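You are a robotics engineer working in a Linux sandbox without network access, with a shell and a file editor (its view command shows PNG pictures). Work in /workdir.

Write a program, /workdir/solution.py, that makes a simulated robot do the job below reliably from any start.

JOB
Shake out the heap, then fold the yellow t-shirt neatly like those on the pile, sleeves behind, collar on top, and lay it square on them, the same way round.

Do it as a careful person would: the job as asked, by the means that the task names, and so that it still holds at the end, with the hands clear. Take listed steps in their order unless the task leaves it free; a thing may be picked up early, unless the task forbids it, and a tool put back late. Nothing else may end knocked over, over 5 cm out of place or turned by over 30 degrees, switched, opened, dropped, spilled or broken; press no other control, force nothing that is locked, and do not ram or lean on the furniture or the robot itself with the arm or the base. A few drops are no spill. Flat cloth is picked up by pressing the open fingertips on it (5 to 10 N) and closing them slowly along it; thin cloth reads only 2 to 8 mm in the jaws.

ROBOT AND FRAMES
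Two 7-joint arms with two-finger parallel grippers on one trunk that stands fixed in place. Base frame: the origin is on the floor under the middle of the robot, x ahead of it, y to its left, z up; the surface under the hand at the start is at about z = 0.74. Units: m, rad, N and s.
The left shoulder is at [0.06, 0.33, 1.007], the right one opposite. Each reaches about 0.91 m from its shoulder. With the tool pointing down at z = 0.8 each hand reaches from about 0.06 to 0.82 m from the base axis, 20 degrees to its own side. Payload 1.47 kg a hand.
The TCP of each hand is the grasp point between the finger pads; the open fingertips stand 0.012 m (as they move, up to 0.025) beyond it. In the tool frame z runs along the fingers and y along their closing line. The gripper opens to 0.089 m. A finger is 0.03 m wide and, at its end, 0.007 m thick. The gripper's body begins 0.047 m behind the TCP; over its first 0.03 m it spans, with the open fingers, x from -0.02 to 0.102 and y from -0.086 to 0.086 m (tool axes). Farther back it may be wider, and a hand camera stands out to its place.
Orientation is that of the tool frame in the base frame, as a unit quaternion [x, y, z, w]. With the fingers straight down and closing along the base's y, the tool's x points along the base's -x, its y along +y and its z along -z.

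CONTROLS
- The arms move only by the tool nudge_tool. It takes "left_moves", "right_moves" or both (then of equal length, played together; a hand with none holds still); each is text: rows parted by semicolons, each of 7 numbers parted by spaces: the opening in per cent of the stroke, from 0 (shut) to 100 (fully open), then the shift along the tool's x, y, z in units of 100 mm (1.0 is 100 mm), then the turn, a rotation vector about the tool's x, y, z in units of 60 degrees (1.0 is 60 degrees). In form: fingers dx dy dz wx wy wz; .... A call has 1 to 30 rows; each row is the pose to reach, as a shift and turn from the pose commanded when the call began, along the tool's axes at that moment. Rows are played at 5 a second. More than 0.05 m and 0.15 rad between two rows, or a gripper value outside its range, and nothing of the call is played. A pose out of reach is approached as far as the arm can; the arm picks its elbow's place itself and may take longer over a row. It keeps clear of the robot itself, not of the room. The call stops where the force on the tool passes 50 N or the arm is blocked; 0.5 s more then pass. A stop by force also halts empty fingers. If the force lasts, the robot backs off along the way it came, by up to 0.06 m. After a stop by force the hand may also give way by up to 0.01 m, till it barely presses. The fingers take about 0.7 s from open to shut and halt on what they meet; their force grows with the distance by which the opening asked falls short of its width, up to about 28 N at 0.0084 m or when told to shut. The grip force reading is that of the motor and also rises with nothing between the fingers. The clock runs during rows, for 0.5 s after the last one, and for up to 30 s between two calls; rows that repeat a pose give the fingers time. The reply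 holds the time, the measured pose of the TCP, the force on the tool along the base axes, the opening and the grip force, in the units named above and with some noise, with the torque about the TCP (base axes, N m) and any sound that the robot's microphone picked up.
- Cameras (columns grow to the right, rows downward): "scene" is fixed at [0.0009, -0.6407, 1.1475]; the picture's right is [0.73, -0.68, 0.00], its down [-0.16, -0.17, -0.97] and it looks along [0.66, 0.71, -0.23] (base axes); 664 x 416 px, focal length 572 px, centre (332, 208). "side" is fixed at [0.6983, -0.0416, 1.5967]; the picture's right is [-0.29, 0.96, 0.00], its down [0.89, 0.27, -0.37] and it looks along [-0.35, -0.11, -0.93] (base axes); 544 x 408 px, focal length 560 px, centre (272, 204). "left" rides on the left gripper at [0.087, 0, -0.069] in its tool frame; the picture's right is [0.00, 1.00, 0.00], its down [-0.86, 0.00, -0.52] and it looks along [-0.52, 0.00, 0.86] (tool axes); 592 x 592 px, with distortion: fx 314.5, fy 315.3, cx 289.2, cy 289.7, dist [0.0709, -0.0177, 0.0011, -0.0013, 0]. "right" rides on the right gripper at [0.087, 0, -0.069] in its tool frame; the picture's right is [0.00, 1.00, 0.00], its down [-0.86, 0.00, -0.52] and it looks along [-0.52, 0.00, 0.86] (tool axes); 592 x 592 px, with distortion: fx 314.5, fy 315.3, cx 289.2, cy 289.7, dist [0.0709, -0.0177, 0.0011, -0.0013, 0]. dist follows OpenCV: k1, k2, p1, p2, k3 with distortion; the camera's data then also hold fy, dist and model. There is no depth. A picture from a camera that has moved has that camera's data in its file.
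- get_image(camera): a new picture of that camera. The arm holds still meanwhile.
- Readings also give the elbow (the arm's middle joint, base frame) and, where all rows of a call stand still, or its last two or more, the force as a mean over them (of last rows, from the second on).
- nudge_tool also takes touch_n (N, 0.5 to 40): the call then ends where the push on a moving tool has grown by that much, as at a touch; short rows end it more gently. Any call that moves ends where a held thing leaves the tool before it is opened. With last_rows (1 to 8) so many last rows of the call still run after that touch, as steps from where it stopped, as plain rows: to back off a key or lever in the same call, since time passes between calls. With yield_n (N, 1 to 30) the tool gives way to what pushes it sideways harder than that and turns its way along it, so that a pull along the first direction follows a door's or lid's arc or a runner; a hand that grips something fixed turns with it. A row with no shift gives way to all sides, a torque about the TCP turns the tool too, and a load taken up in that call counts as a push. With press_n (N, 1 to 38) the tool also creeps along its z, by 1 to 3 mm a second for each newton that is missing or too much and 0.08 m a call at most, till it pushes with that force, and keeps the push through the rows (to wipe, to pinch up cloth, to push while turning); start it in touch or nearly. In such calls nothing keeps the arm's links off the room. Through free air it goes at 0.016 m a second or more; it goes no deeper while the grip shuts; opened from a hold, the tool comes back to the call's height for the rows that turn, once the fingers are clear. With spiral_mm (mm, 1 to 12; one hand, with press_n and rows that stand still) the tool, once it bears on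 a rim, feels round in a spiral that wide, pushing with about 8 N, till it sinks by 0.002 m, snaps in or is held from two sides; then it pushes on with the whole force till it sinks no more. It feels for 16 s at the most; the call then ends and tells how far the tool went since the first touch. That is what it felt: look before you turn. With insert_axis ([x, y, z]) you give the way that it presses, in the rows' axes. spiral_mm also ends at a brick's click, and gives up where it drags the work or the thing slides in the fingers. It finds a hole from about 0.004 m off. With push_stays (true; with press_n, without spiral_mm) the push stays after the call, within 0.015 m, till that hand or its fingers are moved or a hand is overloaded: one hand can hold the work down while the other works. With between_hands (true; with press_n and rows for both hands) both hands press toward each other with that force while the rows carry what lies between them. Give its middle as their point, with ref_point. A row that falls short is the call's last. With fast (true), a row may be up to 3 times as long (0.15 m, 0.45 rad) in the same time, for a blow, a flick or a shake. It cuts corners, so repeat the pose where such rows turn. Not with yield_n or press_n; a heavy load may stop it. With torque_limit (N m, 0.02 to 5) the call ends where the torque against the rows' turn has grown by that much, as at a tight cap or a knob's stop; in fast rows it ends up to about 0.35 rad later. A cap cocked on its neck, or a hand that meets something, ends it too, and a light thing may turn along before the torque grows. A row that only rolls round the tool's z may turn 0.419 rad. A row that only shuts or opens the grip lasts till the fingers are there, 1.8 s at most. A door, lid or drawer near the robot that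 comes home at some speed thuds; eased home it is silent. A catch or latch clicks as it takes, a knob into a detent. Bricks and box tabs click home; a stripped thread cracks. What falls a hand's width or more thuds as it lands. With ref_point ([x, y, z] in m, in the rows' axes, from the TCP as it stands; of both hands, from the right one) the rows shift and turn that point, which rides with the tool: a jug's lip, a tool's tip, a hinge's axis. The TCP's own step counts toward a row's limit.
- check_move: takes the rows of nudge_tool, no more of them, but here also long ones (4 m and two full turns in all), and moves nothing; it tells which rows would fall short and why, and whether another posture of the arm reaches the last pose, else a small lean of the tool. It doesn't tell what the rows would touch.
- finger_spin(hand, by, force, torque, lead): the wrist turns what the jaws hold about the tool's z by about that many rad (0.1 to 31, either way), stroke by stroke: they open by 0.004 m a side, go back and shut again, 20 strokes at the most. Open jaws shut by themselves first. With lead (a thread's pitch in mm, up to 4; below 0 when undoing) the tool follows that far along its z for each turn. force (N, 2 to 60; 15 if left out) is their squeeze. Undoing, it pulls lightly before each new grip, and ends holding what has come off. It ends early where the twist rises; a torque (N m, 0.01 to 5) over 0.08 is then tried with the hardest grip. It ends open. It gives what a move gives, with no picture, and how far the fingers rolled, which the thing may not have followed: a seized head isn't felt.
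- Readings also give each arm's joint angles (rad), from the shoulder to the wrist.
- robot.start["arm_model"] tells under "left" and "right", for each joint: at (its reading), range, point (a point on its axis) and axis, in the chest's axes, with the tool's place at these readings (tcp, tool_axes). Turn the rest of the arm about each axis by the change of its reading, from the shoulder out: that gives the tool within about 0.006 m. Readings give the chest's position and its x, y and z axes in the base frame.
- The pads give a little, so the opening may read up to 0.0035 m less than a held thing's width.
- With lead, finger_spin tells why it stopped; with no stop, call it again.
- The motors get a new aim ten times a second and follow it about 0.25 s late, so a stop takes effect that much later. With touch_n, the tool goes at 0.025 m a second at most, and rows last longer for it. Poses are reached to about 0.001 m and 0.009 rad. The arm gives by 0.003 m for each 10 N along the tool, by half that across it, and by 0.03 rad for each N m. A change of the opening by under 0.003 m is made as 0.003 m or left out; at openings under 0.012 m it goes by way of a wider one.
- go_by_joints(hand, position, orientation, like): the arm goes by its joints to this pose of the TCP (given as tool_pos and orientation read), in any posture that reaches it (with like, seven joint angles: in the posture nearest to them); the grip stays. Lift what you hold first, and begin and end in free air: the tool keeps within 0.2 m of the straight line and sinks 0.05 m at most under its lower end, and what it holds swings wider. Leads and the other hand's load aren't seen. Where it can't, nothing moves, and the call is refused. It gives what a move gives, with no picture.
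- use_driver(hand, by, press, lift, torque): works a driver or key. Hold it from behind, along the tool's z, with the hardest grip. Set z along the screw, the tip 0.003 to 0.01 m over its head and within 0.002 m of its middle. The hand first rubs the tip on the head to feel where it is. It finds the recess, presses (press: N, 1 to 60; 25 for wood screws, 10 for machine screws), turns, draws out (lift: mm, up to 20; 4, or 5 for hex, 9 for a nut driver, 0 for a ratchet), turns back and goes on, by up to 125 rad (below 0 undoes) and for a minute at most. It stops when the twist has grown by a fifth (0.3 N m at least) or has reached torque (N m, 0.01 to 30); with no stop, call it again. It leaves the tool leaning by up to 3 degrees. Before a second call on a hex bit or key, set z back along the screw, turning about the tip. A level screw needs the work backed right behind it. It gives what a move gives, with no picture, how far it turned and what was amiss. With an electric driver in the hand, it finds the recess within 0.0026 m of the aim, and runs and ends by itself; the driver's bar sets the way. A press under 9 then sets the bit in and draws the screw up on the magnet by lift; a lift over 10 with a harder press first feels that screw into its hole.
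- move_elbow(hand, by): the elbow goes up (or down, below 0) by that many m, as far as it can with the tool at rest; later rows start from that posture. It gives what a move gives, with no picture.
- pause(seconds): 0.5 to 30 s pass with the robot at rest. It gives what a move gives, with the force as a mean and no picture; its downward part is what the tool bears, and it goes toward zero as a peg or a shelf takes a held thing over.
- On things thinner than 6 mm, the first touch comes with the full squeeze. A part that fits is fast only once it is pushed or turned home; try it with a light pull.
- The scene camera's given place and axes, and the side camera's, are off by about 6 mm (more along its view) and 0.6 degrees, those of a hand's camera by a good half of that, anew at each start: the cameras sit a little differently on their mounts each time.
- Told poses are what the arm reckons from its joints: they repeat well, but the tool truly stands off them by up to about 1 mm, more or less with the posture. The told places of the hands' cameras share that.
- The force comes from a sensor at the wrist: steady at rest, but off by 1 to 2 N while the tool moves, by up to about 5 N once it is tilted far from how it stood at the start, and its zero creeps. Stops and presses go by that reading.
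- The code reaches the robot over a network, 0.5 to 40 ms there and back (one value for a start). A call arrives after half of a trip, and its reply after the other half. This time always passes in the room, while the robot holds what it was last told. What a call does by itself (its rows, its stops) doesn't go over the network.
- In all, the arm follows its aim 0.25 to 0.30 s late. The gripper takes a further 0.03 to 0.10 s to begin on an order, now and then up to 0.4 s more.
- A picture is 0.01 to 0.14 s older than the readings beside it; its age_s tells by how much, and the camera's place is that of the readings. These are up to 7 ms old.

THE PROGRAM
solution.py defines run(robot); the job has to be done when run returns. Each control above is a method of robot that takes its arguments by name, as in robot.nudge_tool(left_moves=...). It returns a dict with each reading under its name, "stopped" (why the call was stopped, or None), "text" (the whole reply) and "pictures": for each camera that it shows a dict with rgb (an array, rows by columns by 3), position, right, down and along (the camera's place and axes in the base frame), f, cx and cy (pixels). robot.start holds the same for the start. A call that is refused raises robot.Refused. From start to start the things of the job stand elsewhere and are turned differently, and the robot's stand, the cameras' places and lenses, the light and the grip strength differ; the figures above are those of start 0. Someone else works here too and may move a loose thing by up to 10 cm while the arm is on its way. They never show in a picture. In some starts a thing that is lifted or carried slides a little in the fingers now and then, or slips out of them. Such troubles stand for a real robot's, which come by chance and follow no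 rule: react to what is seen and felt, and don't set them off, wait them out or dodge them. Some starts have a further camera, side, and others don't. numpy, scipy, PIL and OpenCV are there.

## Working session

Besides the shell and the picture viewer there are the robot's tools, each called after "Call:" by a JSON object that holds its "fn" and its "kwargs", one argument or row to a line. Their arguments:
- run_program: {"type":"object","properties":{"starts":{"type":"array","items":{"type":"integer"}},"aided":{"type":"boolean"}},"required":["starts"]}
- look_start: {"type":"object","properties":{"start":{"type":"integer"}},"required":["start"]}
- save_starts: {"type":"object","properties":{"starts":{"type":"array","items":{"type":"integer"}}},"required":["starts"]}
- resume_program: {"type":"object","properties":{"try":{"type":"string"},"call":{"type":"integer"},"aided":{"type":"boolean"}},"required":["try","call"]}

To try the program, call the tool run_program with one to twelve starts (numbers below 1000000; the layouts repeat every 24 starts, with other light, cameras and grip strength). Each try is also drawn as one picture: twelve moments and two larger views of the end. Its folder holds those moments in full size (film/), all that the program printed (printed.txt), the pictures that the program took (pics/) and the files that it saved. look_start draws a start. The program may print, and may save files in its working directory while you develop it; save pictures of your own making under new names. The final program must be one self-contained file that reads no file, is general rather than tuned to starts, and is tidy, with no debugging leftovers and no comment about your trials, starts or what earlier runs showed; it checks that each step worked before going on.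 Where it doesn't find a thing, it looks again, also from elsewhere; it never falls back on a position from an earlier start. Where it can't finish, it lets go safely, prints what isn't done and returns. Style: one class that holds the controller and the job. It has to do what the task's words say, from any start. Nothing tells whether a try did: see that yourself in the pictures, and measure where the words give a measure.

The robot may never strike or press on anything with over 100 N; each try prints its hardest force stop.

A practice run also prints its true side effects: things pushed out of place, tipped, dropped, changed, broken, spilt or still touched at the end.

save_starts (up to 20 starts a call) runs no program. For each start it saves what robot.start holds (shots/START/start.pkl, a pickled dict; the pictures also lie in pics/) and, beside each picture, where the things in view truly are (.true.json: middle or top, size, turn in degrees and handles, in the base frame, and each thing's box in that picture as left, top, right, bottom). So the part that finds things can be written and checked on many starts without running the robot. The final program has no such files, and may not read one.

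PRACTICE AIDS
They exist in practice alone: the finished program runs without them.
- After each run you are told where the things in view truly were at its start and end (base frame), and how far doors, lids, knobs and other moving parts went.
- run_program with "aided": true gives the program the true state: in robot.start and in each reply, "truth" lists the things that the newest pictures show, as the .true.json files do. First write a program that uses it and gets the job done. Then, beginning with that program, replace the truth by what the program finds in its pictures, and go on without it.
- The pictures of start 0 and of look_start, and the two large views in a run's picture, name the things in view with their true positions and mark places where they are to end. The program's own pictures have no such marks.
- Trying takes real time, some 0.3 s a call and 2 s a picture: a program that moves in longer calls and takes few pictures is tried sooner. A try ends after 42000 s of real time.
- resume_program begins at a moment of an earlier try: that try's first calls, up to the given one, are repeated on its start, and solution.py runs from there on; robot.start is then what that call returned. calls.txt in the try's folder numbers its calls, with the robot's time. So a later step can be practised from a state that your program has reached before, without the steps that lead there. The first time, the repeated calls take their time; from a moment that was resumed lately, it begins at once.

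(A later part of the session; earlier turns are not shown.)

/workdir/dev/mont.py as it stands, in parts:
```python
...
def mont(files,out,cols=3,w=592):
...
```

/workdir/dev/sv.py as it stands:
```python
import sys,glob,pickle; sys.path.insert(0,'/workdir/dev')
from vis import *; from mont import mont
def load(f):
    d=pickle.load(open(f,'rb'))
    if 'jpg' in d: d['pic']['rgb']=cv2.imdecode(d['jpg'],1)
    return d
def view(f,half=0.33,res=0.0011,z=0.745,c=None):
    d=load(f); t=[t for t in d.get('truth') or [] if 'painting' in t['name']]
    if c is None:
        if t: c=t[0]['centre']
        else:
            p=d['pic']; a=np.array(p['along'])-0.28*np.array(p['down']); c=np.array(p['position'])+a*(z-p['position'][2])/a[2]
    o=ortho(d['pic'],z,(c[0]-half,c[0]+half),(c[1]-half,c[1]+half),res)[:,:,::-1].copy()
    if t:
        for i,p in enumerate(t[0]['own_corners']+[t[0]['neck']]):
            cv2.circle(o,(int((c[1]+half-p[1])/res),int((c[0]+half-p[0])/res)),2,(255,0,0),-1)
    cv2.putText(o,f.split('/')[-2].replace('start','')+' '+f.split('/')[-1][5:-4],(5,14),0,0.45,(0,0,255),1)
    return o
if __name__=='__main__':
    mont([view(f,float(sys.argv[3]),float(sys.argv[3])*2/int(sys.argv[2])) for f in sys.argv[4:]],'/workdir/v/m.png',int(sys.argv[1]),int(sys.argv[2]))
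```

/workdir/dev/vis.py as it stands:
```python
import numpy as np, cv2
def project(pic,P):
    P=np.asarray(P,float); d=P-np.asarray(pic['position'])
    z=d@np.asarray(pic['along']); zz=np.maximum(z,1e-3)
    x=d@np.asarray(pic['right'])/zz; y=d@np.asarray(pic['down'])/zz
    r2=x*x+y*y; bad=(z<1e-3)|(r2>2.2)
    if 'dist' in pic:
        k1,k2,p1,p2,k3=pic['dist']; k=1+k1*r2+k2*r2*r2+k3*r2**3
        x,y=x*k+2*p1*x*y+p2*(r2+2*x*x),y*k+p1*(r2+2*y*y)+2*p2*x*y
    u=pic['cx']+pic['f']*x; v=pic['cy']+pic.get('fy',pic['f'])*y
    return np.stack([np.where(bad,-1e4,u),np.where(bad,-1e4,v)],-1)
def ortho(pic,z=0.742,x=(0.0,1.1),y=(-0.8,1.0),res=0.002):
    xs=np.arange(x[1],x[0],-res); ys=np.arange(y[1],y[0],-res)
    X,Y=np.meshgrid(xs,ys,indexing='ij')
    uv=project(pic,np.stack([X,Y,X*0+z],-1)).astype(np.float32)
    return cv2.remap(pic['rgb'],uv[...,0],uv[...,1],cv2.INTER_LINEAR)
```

View /workdir/v/m.png

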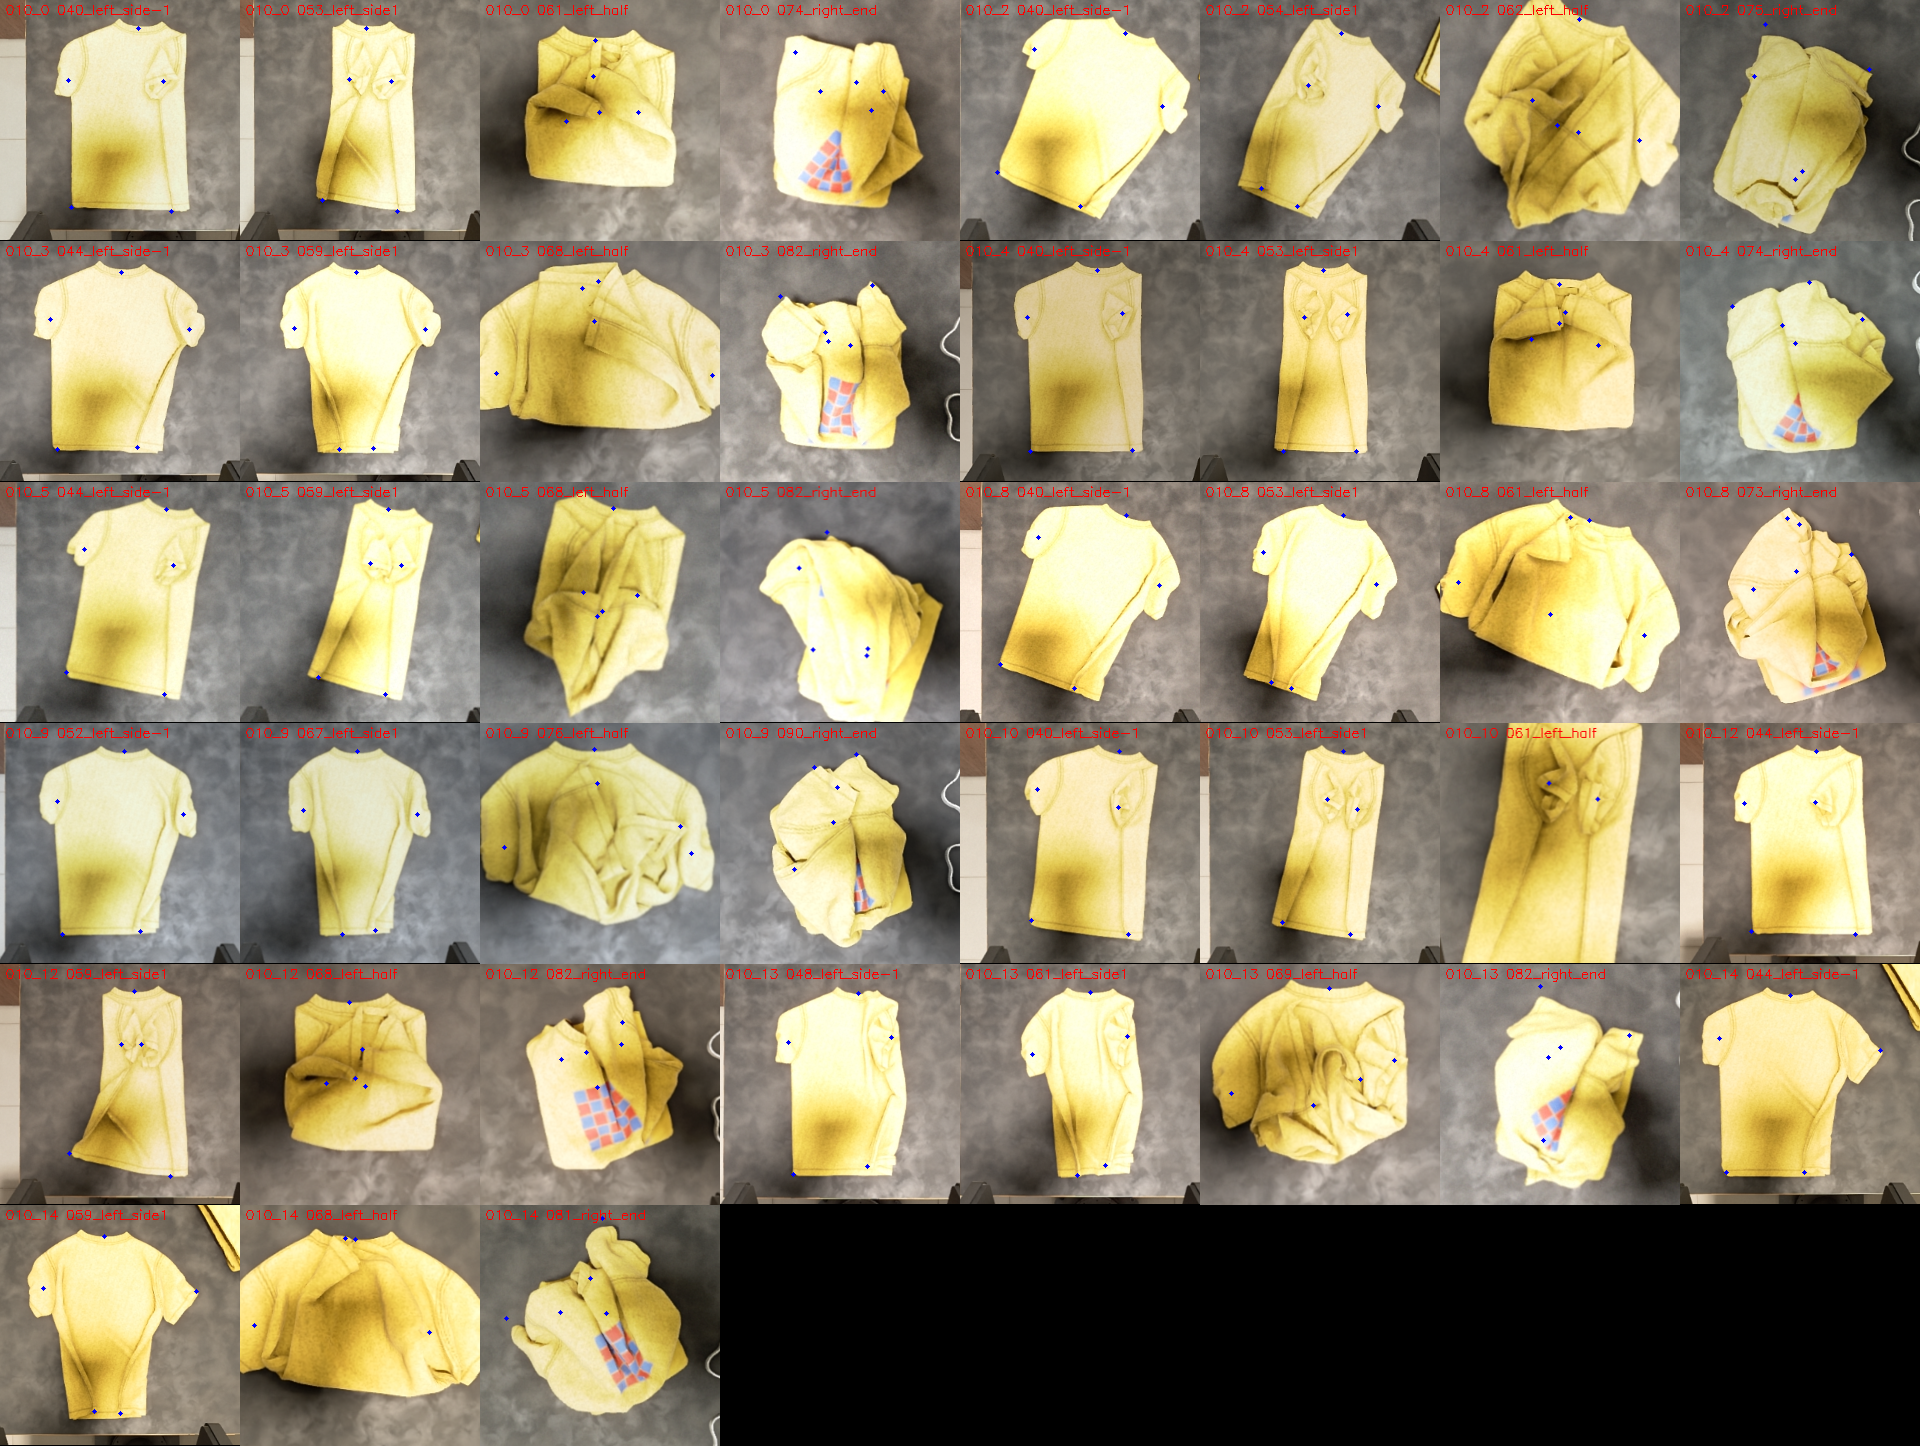

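```bash
cd /workdir; python3 - <<'E'
import sys,glob; sys.path.insert(0,'dev')
from sv import *
ims=[]
def enh(im):
    g=im[:,:,0].astype(np.float32)+im[:,:,1]; g=g/(cv2.GaussianBlur(g,(0,0),14)+20); return cv2.cvtColor(np.uint8(np.clip((g-0.95)*420+150,0,255)),cv2.COLOR_GRAY2BGR)
for f,c,h in (('4/shot_027_left_lay2',(0.63,0.07),0.12),('4/shot_053_left_side1',(0.63,0.19),0.13),('4/shot_061_left_half',(0.63,0.19),0.13)):
    ims.append(enh(view('runs/010_start'+f+'.pkl',h,2*h/460,0.75,c)))
for n in (0,4,12):
    d=load(glob.glob(f'runs/010_start{n}/shot*scene_hang.pkl')[0]); ims.append(d['pic']['rgb'][:,:,::-1].copy())
mont(ims,'v/m.png',3,460)
E
grep -h -A2 "press_n" runs/010_start3/log.txt | grep -o "nudge [0-9]* .*" | sed 's/q([^)]*)//g' | cut -c1-150 | sed -n '1,14p'; grep -h -B1 -A1 ">> stopped" runs/010_start{2,10}/log.txt | grep -v "as much as was asked" | cut -c1-260 | tail -8
```

```text
nudge 4 {'press_n': 7} L[0.521 0.250 0.767] F[-1.5, 0.5, 6.8] g0.0405/2  R[0.549 0.041 0.768] F[-0.2, -0.7, 5.3] g0.0405/0 
nudge 7 {'press_n': 7} L[0.520 0.250 0.769] F[-2.0, -0.3, 6.7] g0.0120/1  R[0.550 0.042 0.769] F[1.1, -0.3, 7.5] g0.0123/3 
nudge 1  L[0.520 0.250 0.768] F[-1.7, -0.1, 7.6] g0.0040/5  R[0.550 0.041 0.769] F[1.8, -0.3, 7.2] g0.0068/11 
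nudge 12  L[0.432 0.425 1.172] F[-0.1, -0.4, -0.1] g0.0036/5  R[0.432 0.029 1.169] F[0.0, 0.6, -0.7] g0.0065/11 
nudge 4 {'press_n': 7} L[0.400 0.327 0.765] F[0.5, 0.8, 5.7] g0.0409/1  R[0.418 0.052 0.766] F[0.3, -1.2, 5.5] g0.0409/2 
nudge 7 {'press_n': 7} L[0.413 0.328 0.767] F[-0.9, 0.6, 8.0] g0.0116/1  R[0.432 0.054 0.767] F[-0.8, -1.6, 7.5] g0.0120/1 
nudge 1  L[0.413 0.328 0.767] F[0.8, 0.1, 7.4] g0.0040/7  R[0.433 0.054 0.767] F[0.8, -1.0, 6.7] g0.0032/12 
nudge 13  L[0.558 0.363 1.280] F[0.0, -0.4, -0.2] g0.0036/6  R[0.551 0.081 1.276] F[-0.5, -0.7, 0.6] g0.0029/12 
nudge 4 {'press_n': 7} L[0.339 0.068 0.766] F[-2.2, 1.6, 9.1] g0.0405/2 
nudge 7 {'press_n': 7} L[0.340 0.080 0.767] F[-0.2, -1.6, 5.2] g0.0116/1 
nudge 1  L[0.340 0.082 0.767] F[-0.8, 1.3, 6.6] g0.0032/8 
nudge 6  L[0.340 0.194 0.775] F[-0.1, -0.4, 0.3] g0.0032/7 
nudge 4 {'press_n': 7} L[0.645 0.026 0.766] F[-0.8, 0.0, 6.2] g0.0409/0 
nudge 7 {'press_n': 7} L[0.646 0.038 0.767] F[1.1, -0.5, 5.9] g0.0120/0 
--
[37 81.5|1132]   . nudge 8  L[0.320 0.289 0.765] F[-0.2, -0.2, 0.0] g0.0000/23 q(-0.2 -0.2 0.4 3.0 0.3 0.4 -0.2)
[37 81.5|1132]   >> stopped in row 8 (left hand): the held thing left the tool; the commanded pose is now the measured one
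[38 83.3|1146]   . nudge 4  L[0.320 0.297 0.815] F[0.0, 0.4, -0.4] g0.0281/0 q(-0.2 -0.5 0.4 2.9 0.3 0.6 -0.2)
--
[57 113.6|1414]   >> stops so far: 1, the hardest at 51 N
[57 113.6|1414]   >> stopped in row 4 (left hand): the force on the tool passed its limit at 51 N (the readings are from after the stop); the commanded pose is now the measured one
[58 117.9|1431]   . nudge 18  L[0.714 0.363 0.785] F[-0.2, -0.7, -0.3] g0.0000/23 q(-0.3 0.8 0.4 1.5 -0.3 0.8 1.5)
```

View /workdir/v/m.png

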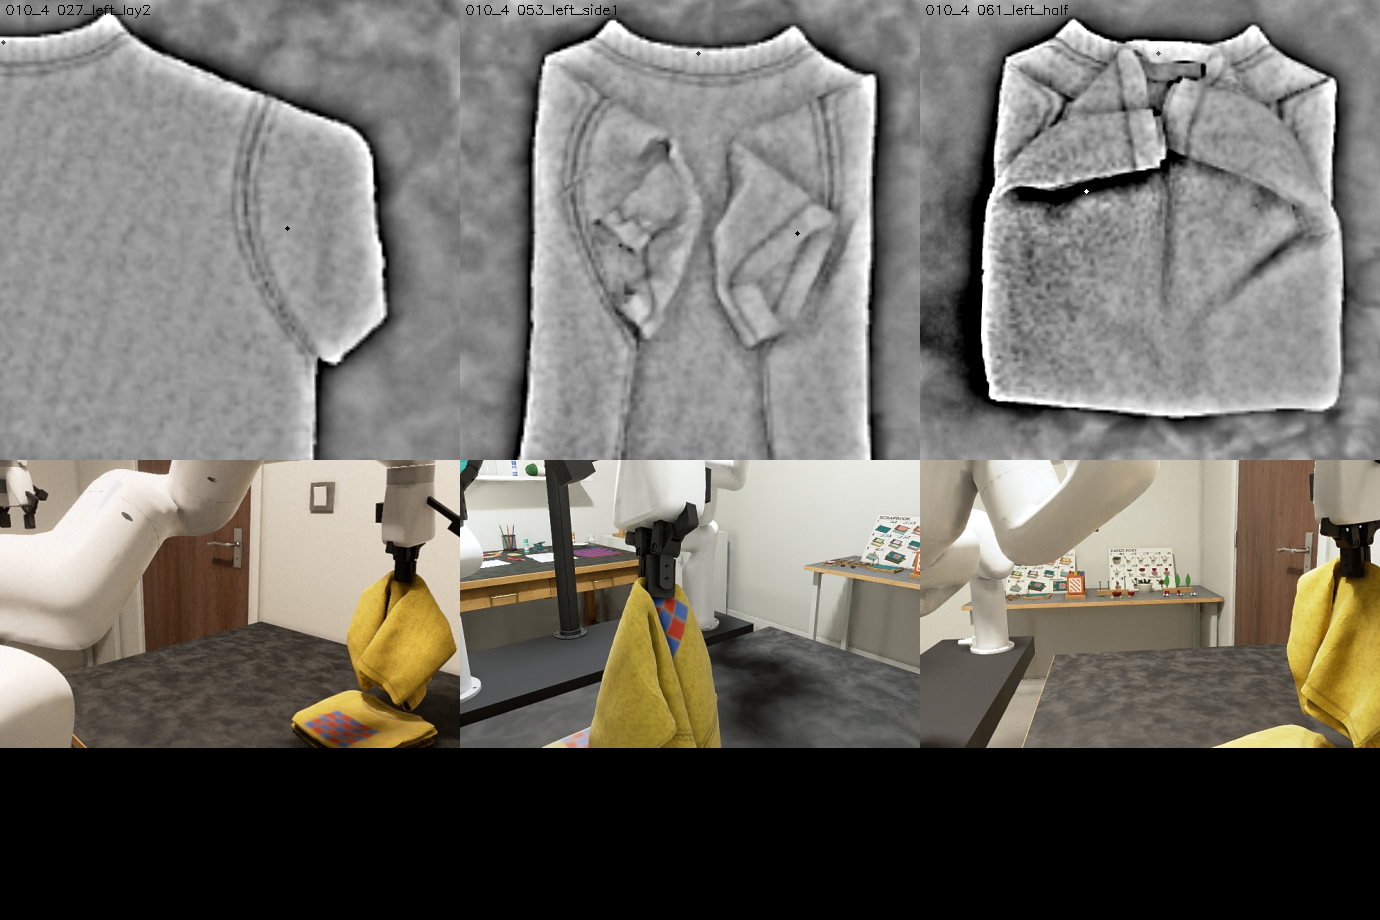

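```bash
cd /workdir; grep -h -B5 -A0 "passed its limit" runs/010_start{2,10}/log.txt | cut -c1-230
```

```text
[55 120.8|1589]   . nudge 3 {'fast': True} L[0.318 0.458 0.892] F[-0.1, -0.1, -0.4] g0.0405/0 q(-0.2 -0.6 -0.4 2.8 -0.2 0.9 0.6) R[0.360 -0.360 1.105] F[0.3, 0.2, 0.1] g0.0887/0 q(0.1 -0.6 -0.1 2.2 -0.1 1.6 0.4)
[56 122.0|1598]   . nudge 3  L[0.318 0.459 0.772] F[-0.3, 0.1, 0.1] g0.0405/0 q(-0.0 -0.2 -0.5 2.9 -0.0 0.3 0.5)
[57 123.3|1624]   . nudge 4 {'press_n': 7} L[0.319 0.458 0.766] F[-6.9, -2.6, 16.9] g0.0417/3 q(-0.0 -0.1 -0.5 2.9 0.0 0.3 0.5)
[58 124.9|1649]   . nudge 8  L[0.324 0.458 0.766] F[-0.2, -1.1, 2.3] g0.0201/1 q(-0.0 -0.1 -0.5 2.9 -0.0 0.3 0.5)
[58 124.9|1649]   >> stops so far: 1, the hardest at 69 N
[58 124.9|1649]   >> stopped in row 5 (left hand): the force on the tool passed its limit at 69 N (the readings are from after the stop); the commanded pose is now the measured one
--
[54 109.1|1367]   . nudge 4 {'fast': True} L[0.312 0.431 0.894] F[0.4, -0.2, -0.3] g0.0397/0 q(-0.6 -0.7 0.2 2.9 0.3 0.9 0.8) R[0.360 -0.363 1.098] F[0.3, -0.2, -0.2] g0.0887/0 q(0.0 -0.6 -0.1 2.2 -0.0 1.5 0.3)
[55 111.0|1373]   . nudge 3  L[0.310 0.430 0.773] F[-0.3, -0.2, 0.0] g0.0397/0 q(-0.6 -0.2 0.3 3.0 0.4 0.3 0.7)
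[56 112.4|1392]   . nudge 4 {'press_n': 7} L[0.312 0.429 0.767] F[-2.2, -2.3, 8.8] g0.0400/1 q(-0.6 -0.2 0.3 3.0 0.4 0.3 0.7)
[57 113.6|1414]   . nudge 8  L[0.314 0.430 0.767] F[0.0, 0.0, 2.9] g0.0281/1 q(-0.6 -0.2 0.3 3.0 0.3 0.3 0.8)
[57 113.6|1414]   >> stops so far: 1, the hardest at 51 N
[57 113.6|1414]   >> stopped in row 4 (left hand): the force on the tool passed its limit at 51 N (the readings are from after the stop); the commanded pose is now the measured one
```

```bash
cd /workdir; ls; ls runs dev src; cat src/head.py src/motion.py
```

```text
__pycache__
dev
pics
runs
shots
solution.py
src
start0
v
dev:
base.py
build.sh
devbase.py
e1.py
e2.py
e3.py
e4.py
e5.py
fake.py
keys.txt
kin.py
lay.py
mock.py
mont.py
o1.py
p1.py
p2.py
p3.py
pt.py
st.py
sv.py
t1.py
t2.py
t3.py
vis.py

runs:
003_start0
004_start0
005_start0
005_start11
005_start7
006_start0
006_start1
006_start10
006_start12
006_start4
006_start8
007_start0
008_start0
008_start1
008_start10
008_start12
008_start4
008_start8
009_start0
009_start1
009_start12
009_start13
009_start14
009_start16
009_start2
009_start20
009_start3
009_start5
009_start8
009_start9
010_start0
010_start1
010_start10
010_start12
010_start13
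010_start14
010_start2
010_start3
010_start4
010_start5
010_start8
010_start9

src:
head.py
job.py
motion.py
see.py
tail.py
"""Shake out a t-shirt, fold it like those on the pile and lay it square on them."""
import itertools
from types import SimpleNamespace

import cv2
import numpy as np
from scipy.spatial.transform import Rotation

HANDS = ('left', 'right')
SIDE = {'left': 1.0, 'right': -1.0}
SHOULDER = {'left': np.array([0.06, 0.33, 1.007]), 'right': np.array([0.06, -0.33, 1.007])}
UP = np.array([0.0, 0.0, 1.0])
TABLE = 0.74
TIP = 0.0245            # from the TCP to the ends of the nearly shut fingers
WRIST = 0.272           # from the fingertips back to the wrist
WRIST_OFFSET = 0.076    # the wrist joint stands this far beside the tool's axis
ARM = 0.635             # the greatest distance from shoulder to wrist that is used
ROLL = 2.5              # the greatest turn of the hand from its camera facing away from the shoulder
STROKE = 0.00089        # the gap for each per cent of opening
HOVER = 0.87
QUICK = 0.6
CELL = 0.002            # plan views: the size of a cell and the corner of cell (0, 0)
ORIGIN = np.array([0.0, -1.0])
GRID = (560, 1000)
FAR_EDGE = 1.0
# The part of a hand's picture that the open gripper leaves free, in shares of width and height.
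WINDOW = [(0.003, 0.003), (0.997, 0.003), (0.997, 0.74), (0.76, 0.545), (0.65, 0.545), (0.65, 0.85),
          (0.33, 0.85), (0.33, 0.545), (0.22, 0.545), (0.003, 0.74)]


class ShirtFolder:
    """Controller and job.

    A hand's pose is an array [x, y, z, yaw, lean x, lean y, opening]: the place of the
    fingertips, the bearing (rad) of the side that carries the camera, the way and the angle
    by which the fingers lean from straight down, and the opening in per cent.
    """

    def __init__(self, robot):
        self.robot = robot
        self.reading = robot.start
        self.near_edge, self.left_edge = 0.0, 1.0
        self.pile, self.pile_top = None, TABLE + 0.042
        self.aim = {}
        for hand in HANDS:
            gap = self.reading[hand + '_finger_gap']
            self.aim[hand] = self.measured(hand, 0.0 if gap < 0.012 else min(100.0, gap / 0.00088))

    # ---- geometry ----

    @staticmethod
    def heading(angle):
        return np.array([np.cos(angle), np.sin(angle)])

    @staticmethod
    def bearing(vector):
        return float(np.arctan2(vector[1], vector[0]))

    @staticmethod
    def unit(vector):
        return np.asarray(vector, float) / max(np.linalg.norm(vector), 1e-9)

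    @staticmethod
    def across(vector):
        """The vector turned a quarter to the left."""
        return np.array([-vector[1], vector[0]])

    @staticmethod
    def wrap(angle):
        return (angle + np.pi) % (2 * np.pi) - np.pi

    @staticmethod
    def attitude(pose):
        return (Rotation.from_rotvec([pose[5], -pose[4], 0.0]) * Rotation.from_rotvec(UP * pose[3])
                * Rotation.from_quat([1, 0, 0, 0]))

    def outward(self, hand, place):
        return self.unit(np.asarray(place[:2]) - SHOULDER[hand][:2])

    @staticmethod
    def stretch(hand, poses):
        """The distance from shoulder to wrist at a pose, or at each of several."""
        angle = np.linalg.norm(poses[..., 4:6], axis=-1, keepdims=True)
        fingers = np.concatenate([np.sinc(angle / np.pi) * poses[..., 4:6], -np.cos(angle)], -1)
        span = poses[..., :3] - WRIST * fingers - SHOULDER[hand]
        along = (span * fingers).sum(-1)
        return np.hypot(along, np.linalg.norm(span - along[..., None] * fingers, axis=-1) - WRIST_OFFSET)

    def within_reach(self, hand, pose):
        """The pose, leaning outward as the arm needs it to get there, and drawn in where that won't do."""
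        if self.stretch(hand, pose) <= ARM:
            return pose
        out = self.outward(hand, pose)
        for _ in range(6):
            poses = pose + np.outer(np.arange(0, 1.5, 0.005), np.r_[0, 0, 0, 0, out, 0])
            stretch = self.stretch(hand, poses)
            enough = np.argmax(np.r_[(stretch[:-1] <= ARM) | (np.diff(stretch) > -0.0002), True])
            if stretch[enough] <= ARM + 0.0005:
                break
            pose = pose - np.r_[(stretch[enough] - ARM) * out, 0, 0, 0, 0, 0]
        return poses[enough]

    def pose(self, hand, place, z, yaw=None, lean=(0.0, 0.0), opening=None):
        """A pose, with its yaw kept to what the last joint can take."""
        out = self.bearing(self.outward(hand, place))
        yaw = out + np.clip((self.aim[hand][3] if yaw is None else yaw) - out, -ROLL, ROLL)
        if opening is None:
            opening = self.aim[hand][6]
        return np.array([place[0], place[1], z, yaw, lean[0], lean[1], opening], float)

    def measured(self, hand, opening):
        turn = Rotation.from_quat(self.reading[hand + '_orientation'])
        fingers = turn.apply(UP)
        tip = np.array(self.reading[hand + '_tool_pos']) + TIP * fingers
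        lean = self.unit(fingers[:2]) * np.arccos(np.clip(-fingers[2], -1, 1))
        camera = (Rotation.from_rotvec([-lean[1], lean[0], 0.0]) * turn).apply([1, 0, 0])
        rough = self.bearing(self.outward(hand, tip)) + SIDE[hand] * self.reading[hand + '_joint angles'][6]
        return np.r_[tip, rough + self.wrap(self.bearing(camera) - rough), lean, opening]

    # ---- motion ----

    def play(self, rows, **options):
        """Play a list of poses for each hand; False where the robot did not get through."""
        count = len(next(iter(rows.values())))
        done = 0
        while done < count:
            turns = [max(abs(poses[i][3] - self.aim[hand][3]) for hand, poses in rows.items())
                     for i in range(done, min(done + 30, count))]
            end = done + max(1, len(list(itertools.takewhile(lambda turn: turn < 2.8, turns))))
            moves = {hand + '_moves': self.spell(hand, poses[done:end]) for hand, poses in rows.items()}
            self.reading = self.robot.nudge_tool(**moves, **options)
            cut = bool(self.reading['stopped']) or 'short by' in self.reading['text']
            for hand, poses in rows.items():
                seen = self.measured(hand, poses[end - 1][6])
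                settled = np.linalg.norm(seen[:3] - poses[end - 1][:3]) < 0.0025
                self.aim[hand] = seen if cut or settled or 'press_n' in options else poses[end - 1].copy()
            if cut:
                return False
            done = end
        return True

    def spell(self, hand, poses):
        """Poses as rows of nudge_tool."""
        start = self.attitude(self.aim[hand])
        origin = self.aim[hand][:3] - start.apply(UP * TIP)
        rows = []
        for pose in poses:
            turn = self.attitude(pose)
            shift = start.inv().apply(pose[:3] - turn.apply(UP * TIP) - origin) / 0.1
            twist = (start.inv() * turn).as_rotvec() / (np.pi / 3)
            rows.append(' '.join(f'{value:.4f}' for value in (np.clip(pose[6], 0, 100), *shift, *twist)))
        return '; '.join(rows)

    def move(self, ways, speed=0.22, dwell=0, **options):
        """Move the hands together through their waypoints, at a speed in m/s."""
        fast = speed > 0.24
        turn_step = 0.4 if fast else 0.135
        ways = {hand: [way] if isinstance(way, np.ndarray) else way for hand, way in ways.items()}
        last = {hand: self.aim[hand] for hand in ways}
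        rows = {hand: [] for hand in ways}
        for index in range(max(len(way) for way in ways.values())):
            goal = {hand: self.within_reach(hand, way[min(index, len(way) - 1)]) for hand, way in ways.items()}
            legs = {hand: np.array([last[hand]] + [self.within_reach(hand, pose) for pose in
                                                   np.linspace(last[hand], goal[hand], 21)[1:]]) for hand in ways}
            steps = np.max([self.step_sizes(leg, speed / 5, turn_step) for leg in legs.values()], axis=0)
            progress = np.r_[0, np.cumsum(steps + 1e-6)]
            marks = np.linspace(0, progress[-1], int(np.ceil(progress[-1])) + 1)[1:]
            for hand, leg in legs.items():
                rows[hand] += list(np.array([np.interp(marks, progress, column) for column in leg.T]).T)
            last = goal
        rows = {hand: poses + poses[-1:] * dwell for hand, poses in rows.items()}
        return self.play(rows, **({'fast': True} if fast else {}), **options)

    @staticmethod
    def step_sizes(poses, shift, turn):
        """The steps between these poses, as shares of what a row may do."""
        steps = np.diff(poses, axis=0)
        turns = np.linalg.norm(steps[:, 3:6], axis=1) + 0.4 * np.linalg.norm(poses[1:, 4:6], axis=1) * np.minimum(
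            np.abs(steps[:, 3]), np.linalg.norm(steps[:, 4:6], axis=1))
        return np.maximum(np.linalg.norm(steps[:, :3], axis=1) / shift, turns / turn)

    def shifted(self, hand, shift=(0.0, 0.0, 0.0), opening=None):
        pose = self.aim[hand].copy()
        pose[:3] += shift
        if opening is not None:
            pose[6] = opening
        return pose

    def viewpoint(self, hand, place, height=1.33, lean=0.28):
        """The pose that has the hand's camera over a place, with the fingers out of the way."""
        pose = self.pose(hand, place, height, 0.0, (lean, 0.0), 100.0)
        pose[:3] -= self.attitude(pose).apply([0.087, 0.0, -0.069 - TIP])
        return pose
```

```bash
cd /workdir; cat src/see.py
```

```text
    # ---- sight ----

    @staticmethod
    def to_cells(points):
        return (np.asarray(points, float) - ORIGIN) / CELL

    @staticmethod
    def disc(radius):
        return cv2.getStructuringElement(cv2.MORPH_ELLIPSE, (2 * round(radius / CELL) + 1,) * 2)

    def sample(self, layer, points):
        """The values of a plan view's layer at places on the table."""
        cells = np.rint(self.to_cells(points)).astype(int)
        return layer[np.clip(cells[..., 0], 0, GRID[0] - 1), np.clip(cells[..., 1], 0, GRID[1] - 1)]

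    @staticmethod
    def places(mask):
        return ORIGIN + CELL * np.argwhere(mask)

    @staticmethod
    def outline(mask):
        contours, _ = cv2.findContours(mask.astype(np.uint8), cv2.RETR_EXTERNAL, cv2.CHAIN_APPROX_NONE)
        points = ORIGIN + CELL * max(contours, key=len)[:, 0, ::-1]
        return points if cv2.contourArea(points.astype(np.float32), True) > 0 else points[::-1]

    @staticmethod
    def blobs(mask, least_area):
        """The connected parts of a mask, the largest first."""
        count, labels, stats, _ = cv2.connectedComponentsWithStats(mask.astype(np.uint8))
        order = sorted(range(1, count), key=lambda label: -stats[label, cv2.CC_STAT_AREA])
        return [labels == label for label in order if stats[label, cv2.CC_STAT_AREA] * CELL ** 2 >= least_area]

    def plan(self, picture, z):
        """A picture drawn onto the level z: its colours, what is in sight, and where cloth and print are."""
        x, y = np.meshgrid(*(ORIGIN[i] + CELL * np.arange(GRID[i]) for i in (0, 1)), indexing='ij')
        rays = np.stack([x, y, np.full(GRID, z)], -1) - picture['position']
        depth = np.maximum(rays @ picture['along'], 1e-3)
        a, b = (np.clip(rays @ picture[axis] / depth, -1.2, 1.2) for axis in ('right', 'down'))
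        k1, k2, p1, p2, k3 = picture.get('dist', np.zeros(5))
        r2 = a * a + b * b
        gain = 1 + r2 * (k1 + r2 * (k2 + r2 * k3))
        u = picture['cx'] + picture['f'] * (a * gain + 2 * p1 * a * b + p2 * (r2 + 2 * a * a))
        v = picture['cy'] + picture.get('fy', picture['f']) * (b * gain + p1 * (r2 + 2 * b * b) + 2 * p2 * a * b)
        u, v = u.astype(np.float32), v.astype(np.float32)
        free = np.zeros(picture['rgb'].shape[:2], np.uint8)
        cv2.fillPoly(free, [np.int32(np.array(WINDOW) * free.shape[::-1])], 1)
        seen = cv2.remap(free, u, v, cv2.INTER_NEAREST) > 0
        raw = cv2.remap(cv2.GaussianBlur(picture['rgb'], (0, 0), 0.6), u, v, cv2.INTER_LINEAR).astype(np.float32)
        top = seen & (x > self.near_edge + 0.005) & (y < self.left_edge - 0.005) & (x < FAR_EDGE)

        plain = raw[top & (raw[..., 2] > 0.65 * raw[..., 1]) & (raw.max(-1) < 170) & (raw.max(-1) > 40)]
        cast = np.median(plain / plain.mean(1, keepdims=True), axis=0) if len(plain) > 500 else np.ones(3)
        red, green, blue = np.moveaxis(raw / cast, -1, 0)
        light = (red + green) / 2
        tint = light - blue
        yellow = top & (tint > np.interp(light, [30, 100], [16, 26])) & (green > 0.7 * red) & (red > 0.85 * green)
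        white = max(np.percentile(light[yellow], 99.5), 212) if yellow.any() else 255
        glaring = np.maximum(tint, -4) / 26 + (light - white + 42) / 30 > 1
        reds = (red - green > 16) & (green - blue < 0.6 * (red - green) + 8) & (light > 50)
        blues = (blue - red > 10) & (light > 50)
        near = [cv2.blur(np.float32(part), (15, 15)) > 0.1 for part in (reds, blues)]
        printed = cv2.morphologyEx(np.uint8((reds | blues) & near[0] & near[1] & top), cv2.MORPH_CLOSE, self.disc(0.012))
        printed = cv2.morphologyEx(printed, cv2.MORPH_OPEN, self.disc(0.004)) > 0
        cloth = cv2.morphologyEx(np.uint8((yellow | glaring | printed) & top), cv2.MORPH_OPEN, self.disc(0.002))
        cloth |= cv2.dilate(cloth, self.disc(0.004)) & (light > 0.8 * white) & top
        cloth = cv2.morphologyEx(cloth, cv2.MORPH_CLOSE, self.disc(0.004))
        contours, _ = cv2.findContours(cloth, cv2.RETR_EXTERNAL, cv2.CHAIN_APPROX_SIMPLE)
        cv2.drawContours(cloth, contours, -1, 1, -1)
        return SimpleNamespace(grey=raw.mean(-1), seen=seen, top=top, cloth=cloth > 0, yellow=yellow & top,
                               printed=printed, eye=np.array(picture['position']), raw=raw)

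    def table_edge(self, view, start, direction):
        """Going from a place along an axis, where the table top ends."""
        bare = view.seen & (cv2.dilate(np.uint8(cv2.morphologyEx(np.uint8(view.cloth), cv2.MORPH_OPEN, self.disc(0.008))
                                                & cv2.dilate(np.uint8(view.yellow), self.disc(0.01))), self.disc(0.016)) == 0)
        steps = np.arange(0.0, 0.7, CELL)
        band = start + steps[:, None, None] * direction + np.arange(-0.15, 0.15, CELL)[:, None] * self.across(direction)
        grey = np.ma.array(np.log(self.sample(view.grey, band) + 15), mask=~self.sample(bare, band))
        change = grey[2:] - grey[:-2]
        strength = np.where(change.count(1) > 40, np.abs(np.ma.median(change, axis=1).filled(0)), 0)
        found = np.flatnonzero(strength > 0.13)
        return None if len(found) == 0 else start + steps[found[0] + 1] * direction

    def extent(self, mask, start, direction, offsets, share=50):
        """How far a mask runs from a line across the direction: a percentile over rays."""
        steps = np.arange(0.0, 0.6, CELL / 2)
        rays = start + steps[:, None, None] * direction + np.asarray(offsets)[:, None] * self.across(direction)
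        return np.percentile(steps[np.argmin(self.sample(mask, rays), axis=0)], share)

    def find_pile(self, view):
        """The folded shirts in a view: middle, way to the collar, width and length, and the print's middle."""
        found = []
        for patch in self.blobs(view.printed, 0.004):
            middle, sides, degrees = cv2.minAreaRect(self.places(patch).astype(np.float32))
            if min(sides) < 0.7 * max(sides):
                continue
            middle = np.array(middle)
            ways = [self.heading(np.radians(degrees + 90 * quarter)) for quarter in range(4)]
            rays = np.linspace(-0.03, 0.03, 13)
            up = -min(ways, key=lambda way: self.extent(view.cloth, middle, way, rays, 30))
            for _ in range(2):
                edges = [[self.extent(view.cloth, middle + along * up, side * self.across(up), [0.0])
                          for along in np.linspace(-0.03, 0.11, 15)] for side in (1, -1)]
                slopes = [side * (edge[i + 7] - edge[i]) / 0.07 for side, edge in zip((1, -1), edges) for i in range(8)]
                up = self.heading(self.bearing(up) + np.clip(np.median(slopes), -0.06, 0.06))
            left, right = np.percentile(edges, 30, axis=1)
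            fold = self.extent(view.cloth, middle, -up, rays, 30)
            collar = self.extent(view.cloth, middle, up, np.linspace(-0.065, 0.065, 27), 85)
            width, length = 2 * min(left, right) + min(abs(left - right), 0.004), fold + collar
            centre = middle + (collar - fold) / 2 * up
            rim = centre + [sign * (length / 2 + 0.008) * up + side * (width / 2 + 0.008) * self.across(up)
                            for sign in (1, -1) for side in (1, -1)]
            if 0.14 < width < 0.26 and width < length < 0.3 and self.sample(view.top, rim).all():
                found.append(SimpleNamespace(centre=centre, up=up, width=width, length=length, mark=middle))
        return found

    def pile_corners(self, margin=0.0):
        pile = self.pile
        return np.array([pile.centre + along * (pile.length / 2 + margin) * pile.up
                         + side * (pile.width / 2 + margin) * self.across(pile.up)
                         for along, side in ((1, 1), (-1, 1), (-1, -1), (1, -1))])

    def pile_distance(self, points):
        """How far places are from the pile's side; below 0 inside it."""
        pile = self.pile
        beyond = (np.abs((np.asarray(points) - pile.centre) @ np.c_[pile.up, self.across(pile.up)])
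                  - [pile.length / 2 + 0.008, pile.width / 2 + 0.008])
        return np.linalg.norm(np.maximum(beyond, 0), axis=-1) + np.minimum(beyond.max(-1), 0)

    def find_shirt(self, view):
        """The loose shirt in a view, as a mask; None unless it is wholly in sight."""
        corners = self.pile_corners(0.014)
        shadow = view.eye[:2] + (corners - view.eye[:2]) * (view.eye[2] - TABLE) / (view.eye[2] - self.pile_top)
        hull = cv2.convexHull(np.int32(self.to_cells(np.r_[corners, shadow])[:, ::-1]))
        rest = np.uint8(view.cloth)
        cv2.fillConvexPoly(rest, hull, 0)
        rest = cv2.morphologyEx(rest, cv2.MORPH_OPEN, self.disc(0.002))
        unseen = cv2.dilate(np.uint8(~view.seen), self.disc(0.004)) > 0
        for mask in self.blobs(rest, 0.018):
            if view.yellow[mask].mean() > 0.15 and self.places(mask)[:, 1].mean() > self.pile.centre[1] - 0.1:
                return None if (mask & unseen).sum() > 20 else mask
        return None

    def corners(self, mask):
        """The sharp outer corners of an outline: place, way out and sharpness of each."""
        points = self.outline(mask)
        ahead, behind = np.roll(points, -12, 0) - points, points - np.roll(points, 12, 0)
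        turn = np.arctan2(behind[:, 0] * ahead[:, 1] - behind[:, 1] * ahead[:, 0], (behind * ahead).sum(1))
        peaks = (turn > 0.45) & (turn >= np.max([np.roll(turn, shift) for shift in range(-7, 8)], axis=0))
        return [SimpleNamespace(place=points[i], out=self.unit(self.unit(behind[i]) - self.unit(ahead[i])), turn=turn[i])
                for i in np.flatnonzero(peaks)]

    @staticmethod
    def in_frame(frame, along, side=0.0):
        """Places given along the shirt and to its left."""
        left = np.array([-frame.up[1], frame.up[0]])
        return frame.origin + np.multiply.outer(along, frame.up) + np.multiply.outer(side, left)

    def to_frame(self, frame, points):
        return (np.asarray(points) - frame.origin) @ np.c_[frame.up, self.across(frame.up)]

    def find_hem(self, mask):
        """The frame at the middle of the hem: a straight edge, square to two long straight sides."""
        best, found = 0.8, None
        for first, second in itertools.permutations(self.corners(mask), 2):
            half = np.linalg.norm(second.place - first.place) / 2
            if not 0.13 < half < 0.185:
                continue
            frame = SimpleNamespace(origin=(first.place + second.place) / 2, half=half,
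                                    up=self.across(self.unit(second.place - first.place)))
            along, side = np.linspace(0.02, 0.19, 15), np.linspace(-1, 1, 15) * (half - 0.025)
            inside = self.sample(mask, self.in_frame(frame, *np.meshgrid(along, side))).mean()
            outside = [self.sample(mask, self.in_frame(frame, *places)).mean() for places in
                       ((np.full(15, -0.022), side), (along, half + 0.028), (along, -half - 0.028))]
            score = inside - max(outside) - 2 * abs(half - 0.158)
            if score > best:
                best, found = score, frame
        return found

    def square_up(self, mask, frame, start, end):
        """The frame set midway between the cloth's sides, as they run from start to end, and on its near edge."""
        along = np.linspace(start, end, 21)
        left, right = (np.array([self.extent(mask, place, side * self.across(frame.up), [0.0])
                                 for place in self.in_frame(frame, along)]) for side in (1, -1))
        slope, offset = np.polyfit(along, (left - right) / 2, 1)
        half = np.median(left + right) / 2
        middle = self.in_frame(frame, along[10], offset + slope * along[10])
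        up = self.heading(self.bearing(frame.up) + np.arctan(slope))
        rays = np.linspace(-0.7, 0.7, 21) * half
        back, ahead = self.extent(mask, middle, -up, rays), self.extent(mask, middle, up, rays, 90)
        return SimpleNamespace(origin=middle - back * up, up=up, half=half, length=back + ahead)

    def farthest(self, mask, frame, way, start=-1.0, end=1.0):
        """The point of the outline, between start and end along the frame, that lies farthest this way."""
        points = self.to_frame(frame, self.outline(mask))
        points = points[(points[:, 0] > start) & (points[:, 0] < end)]
        return points[np.argmax(points @ way)]
```

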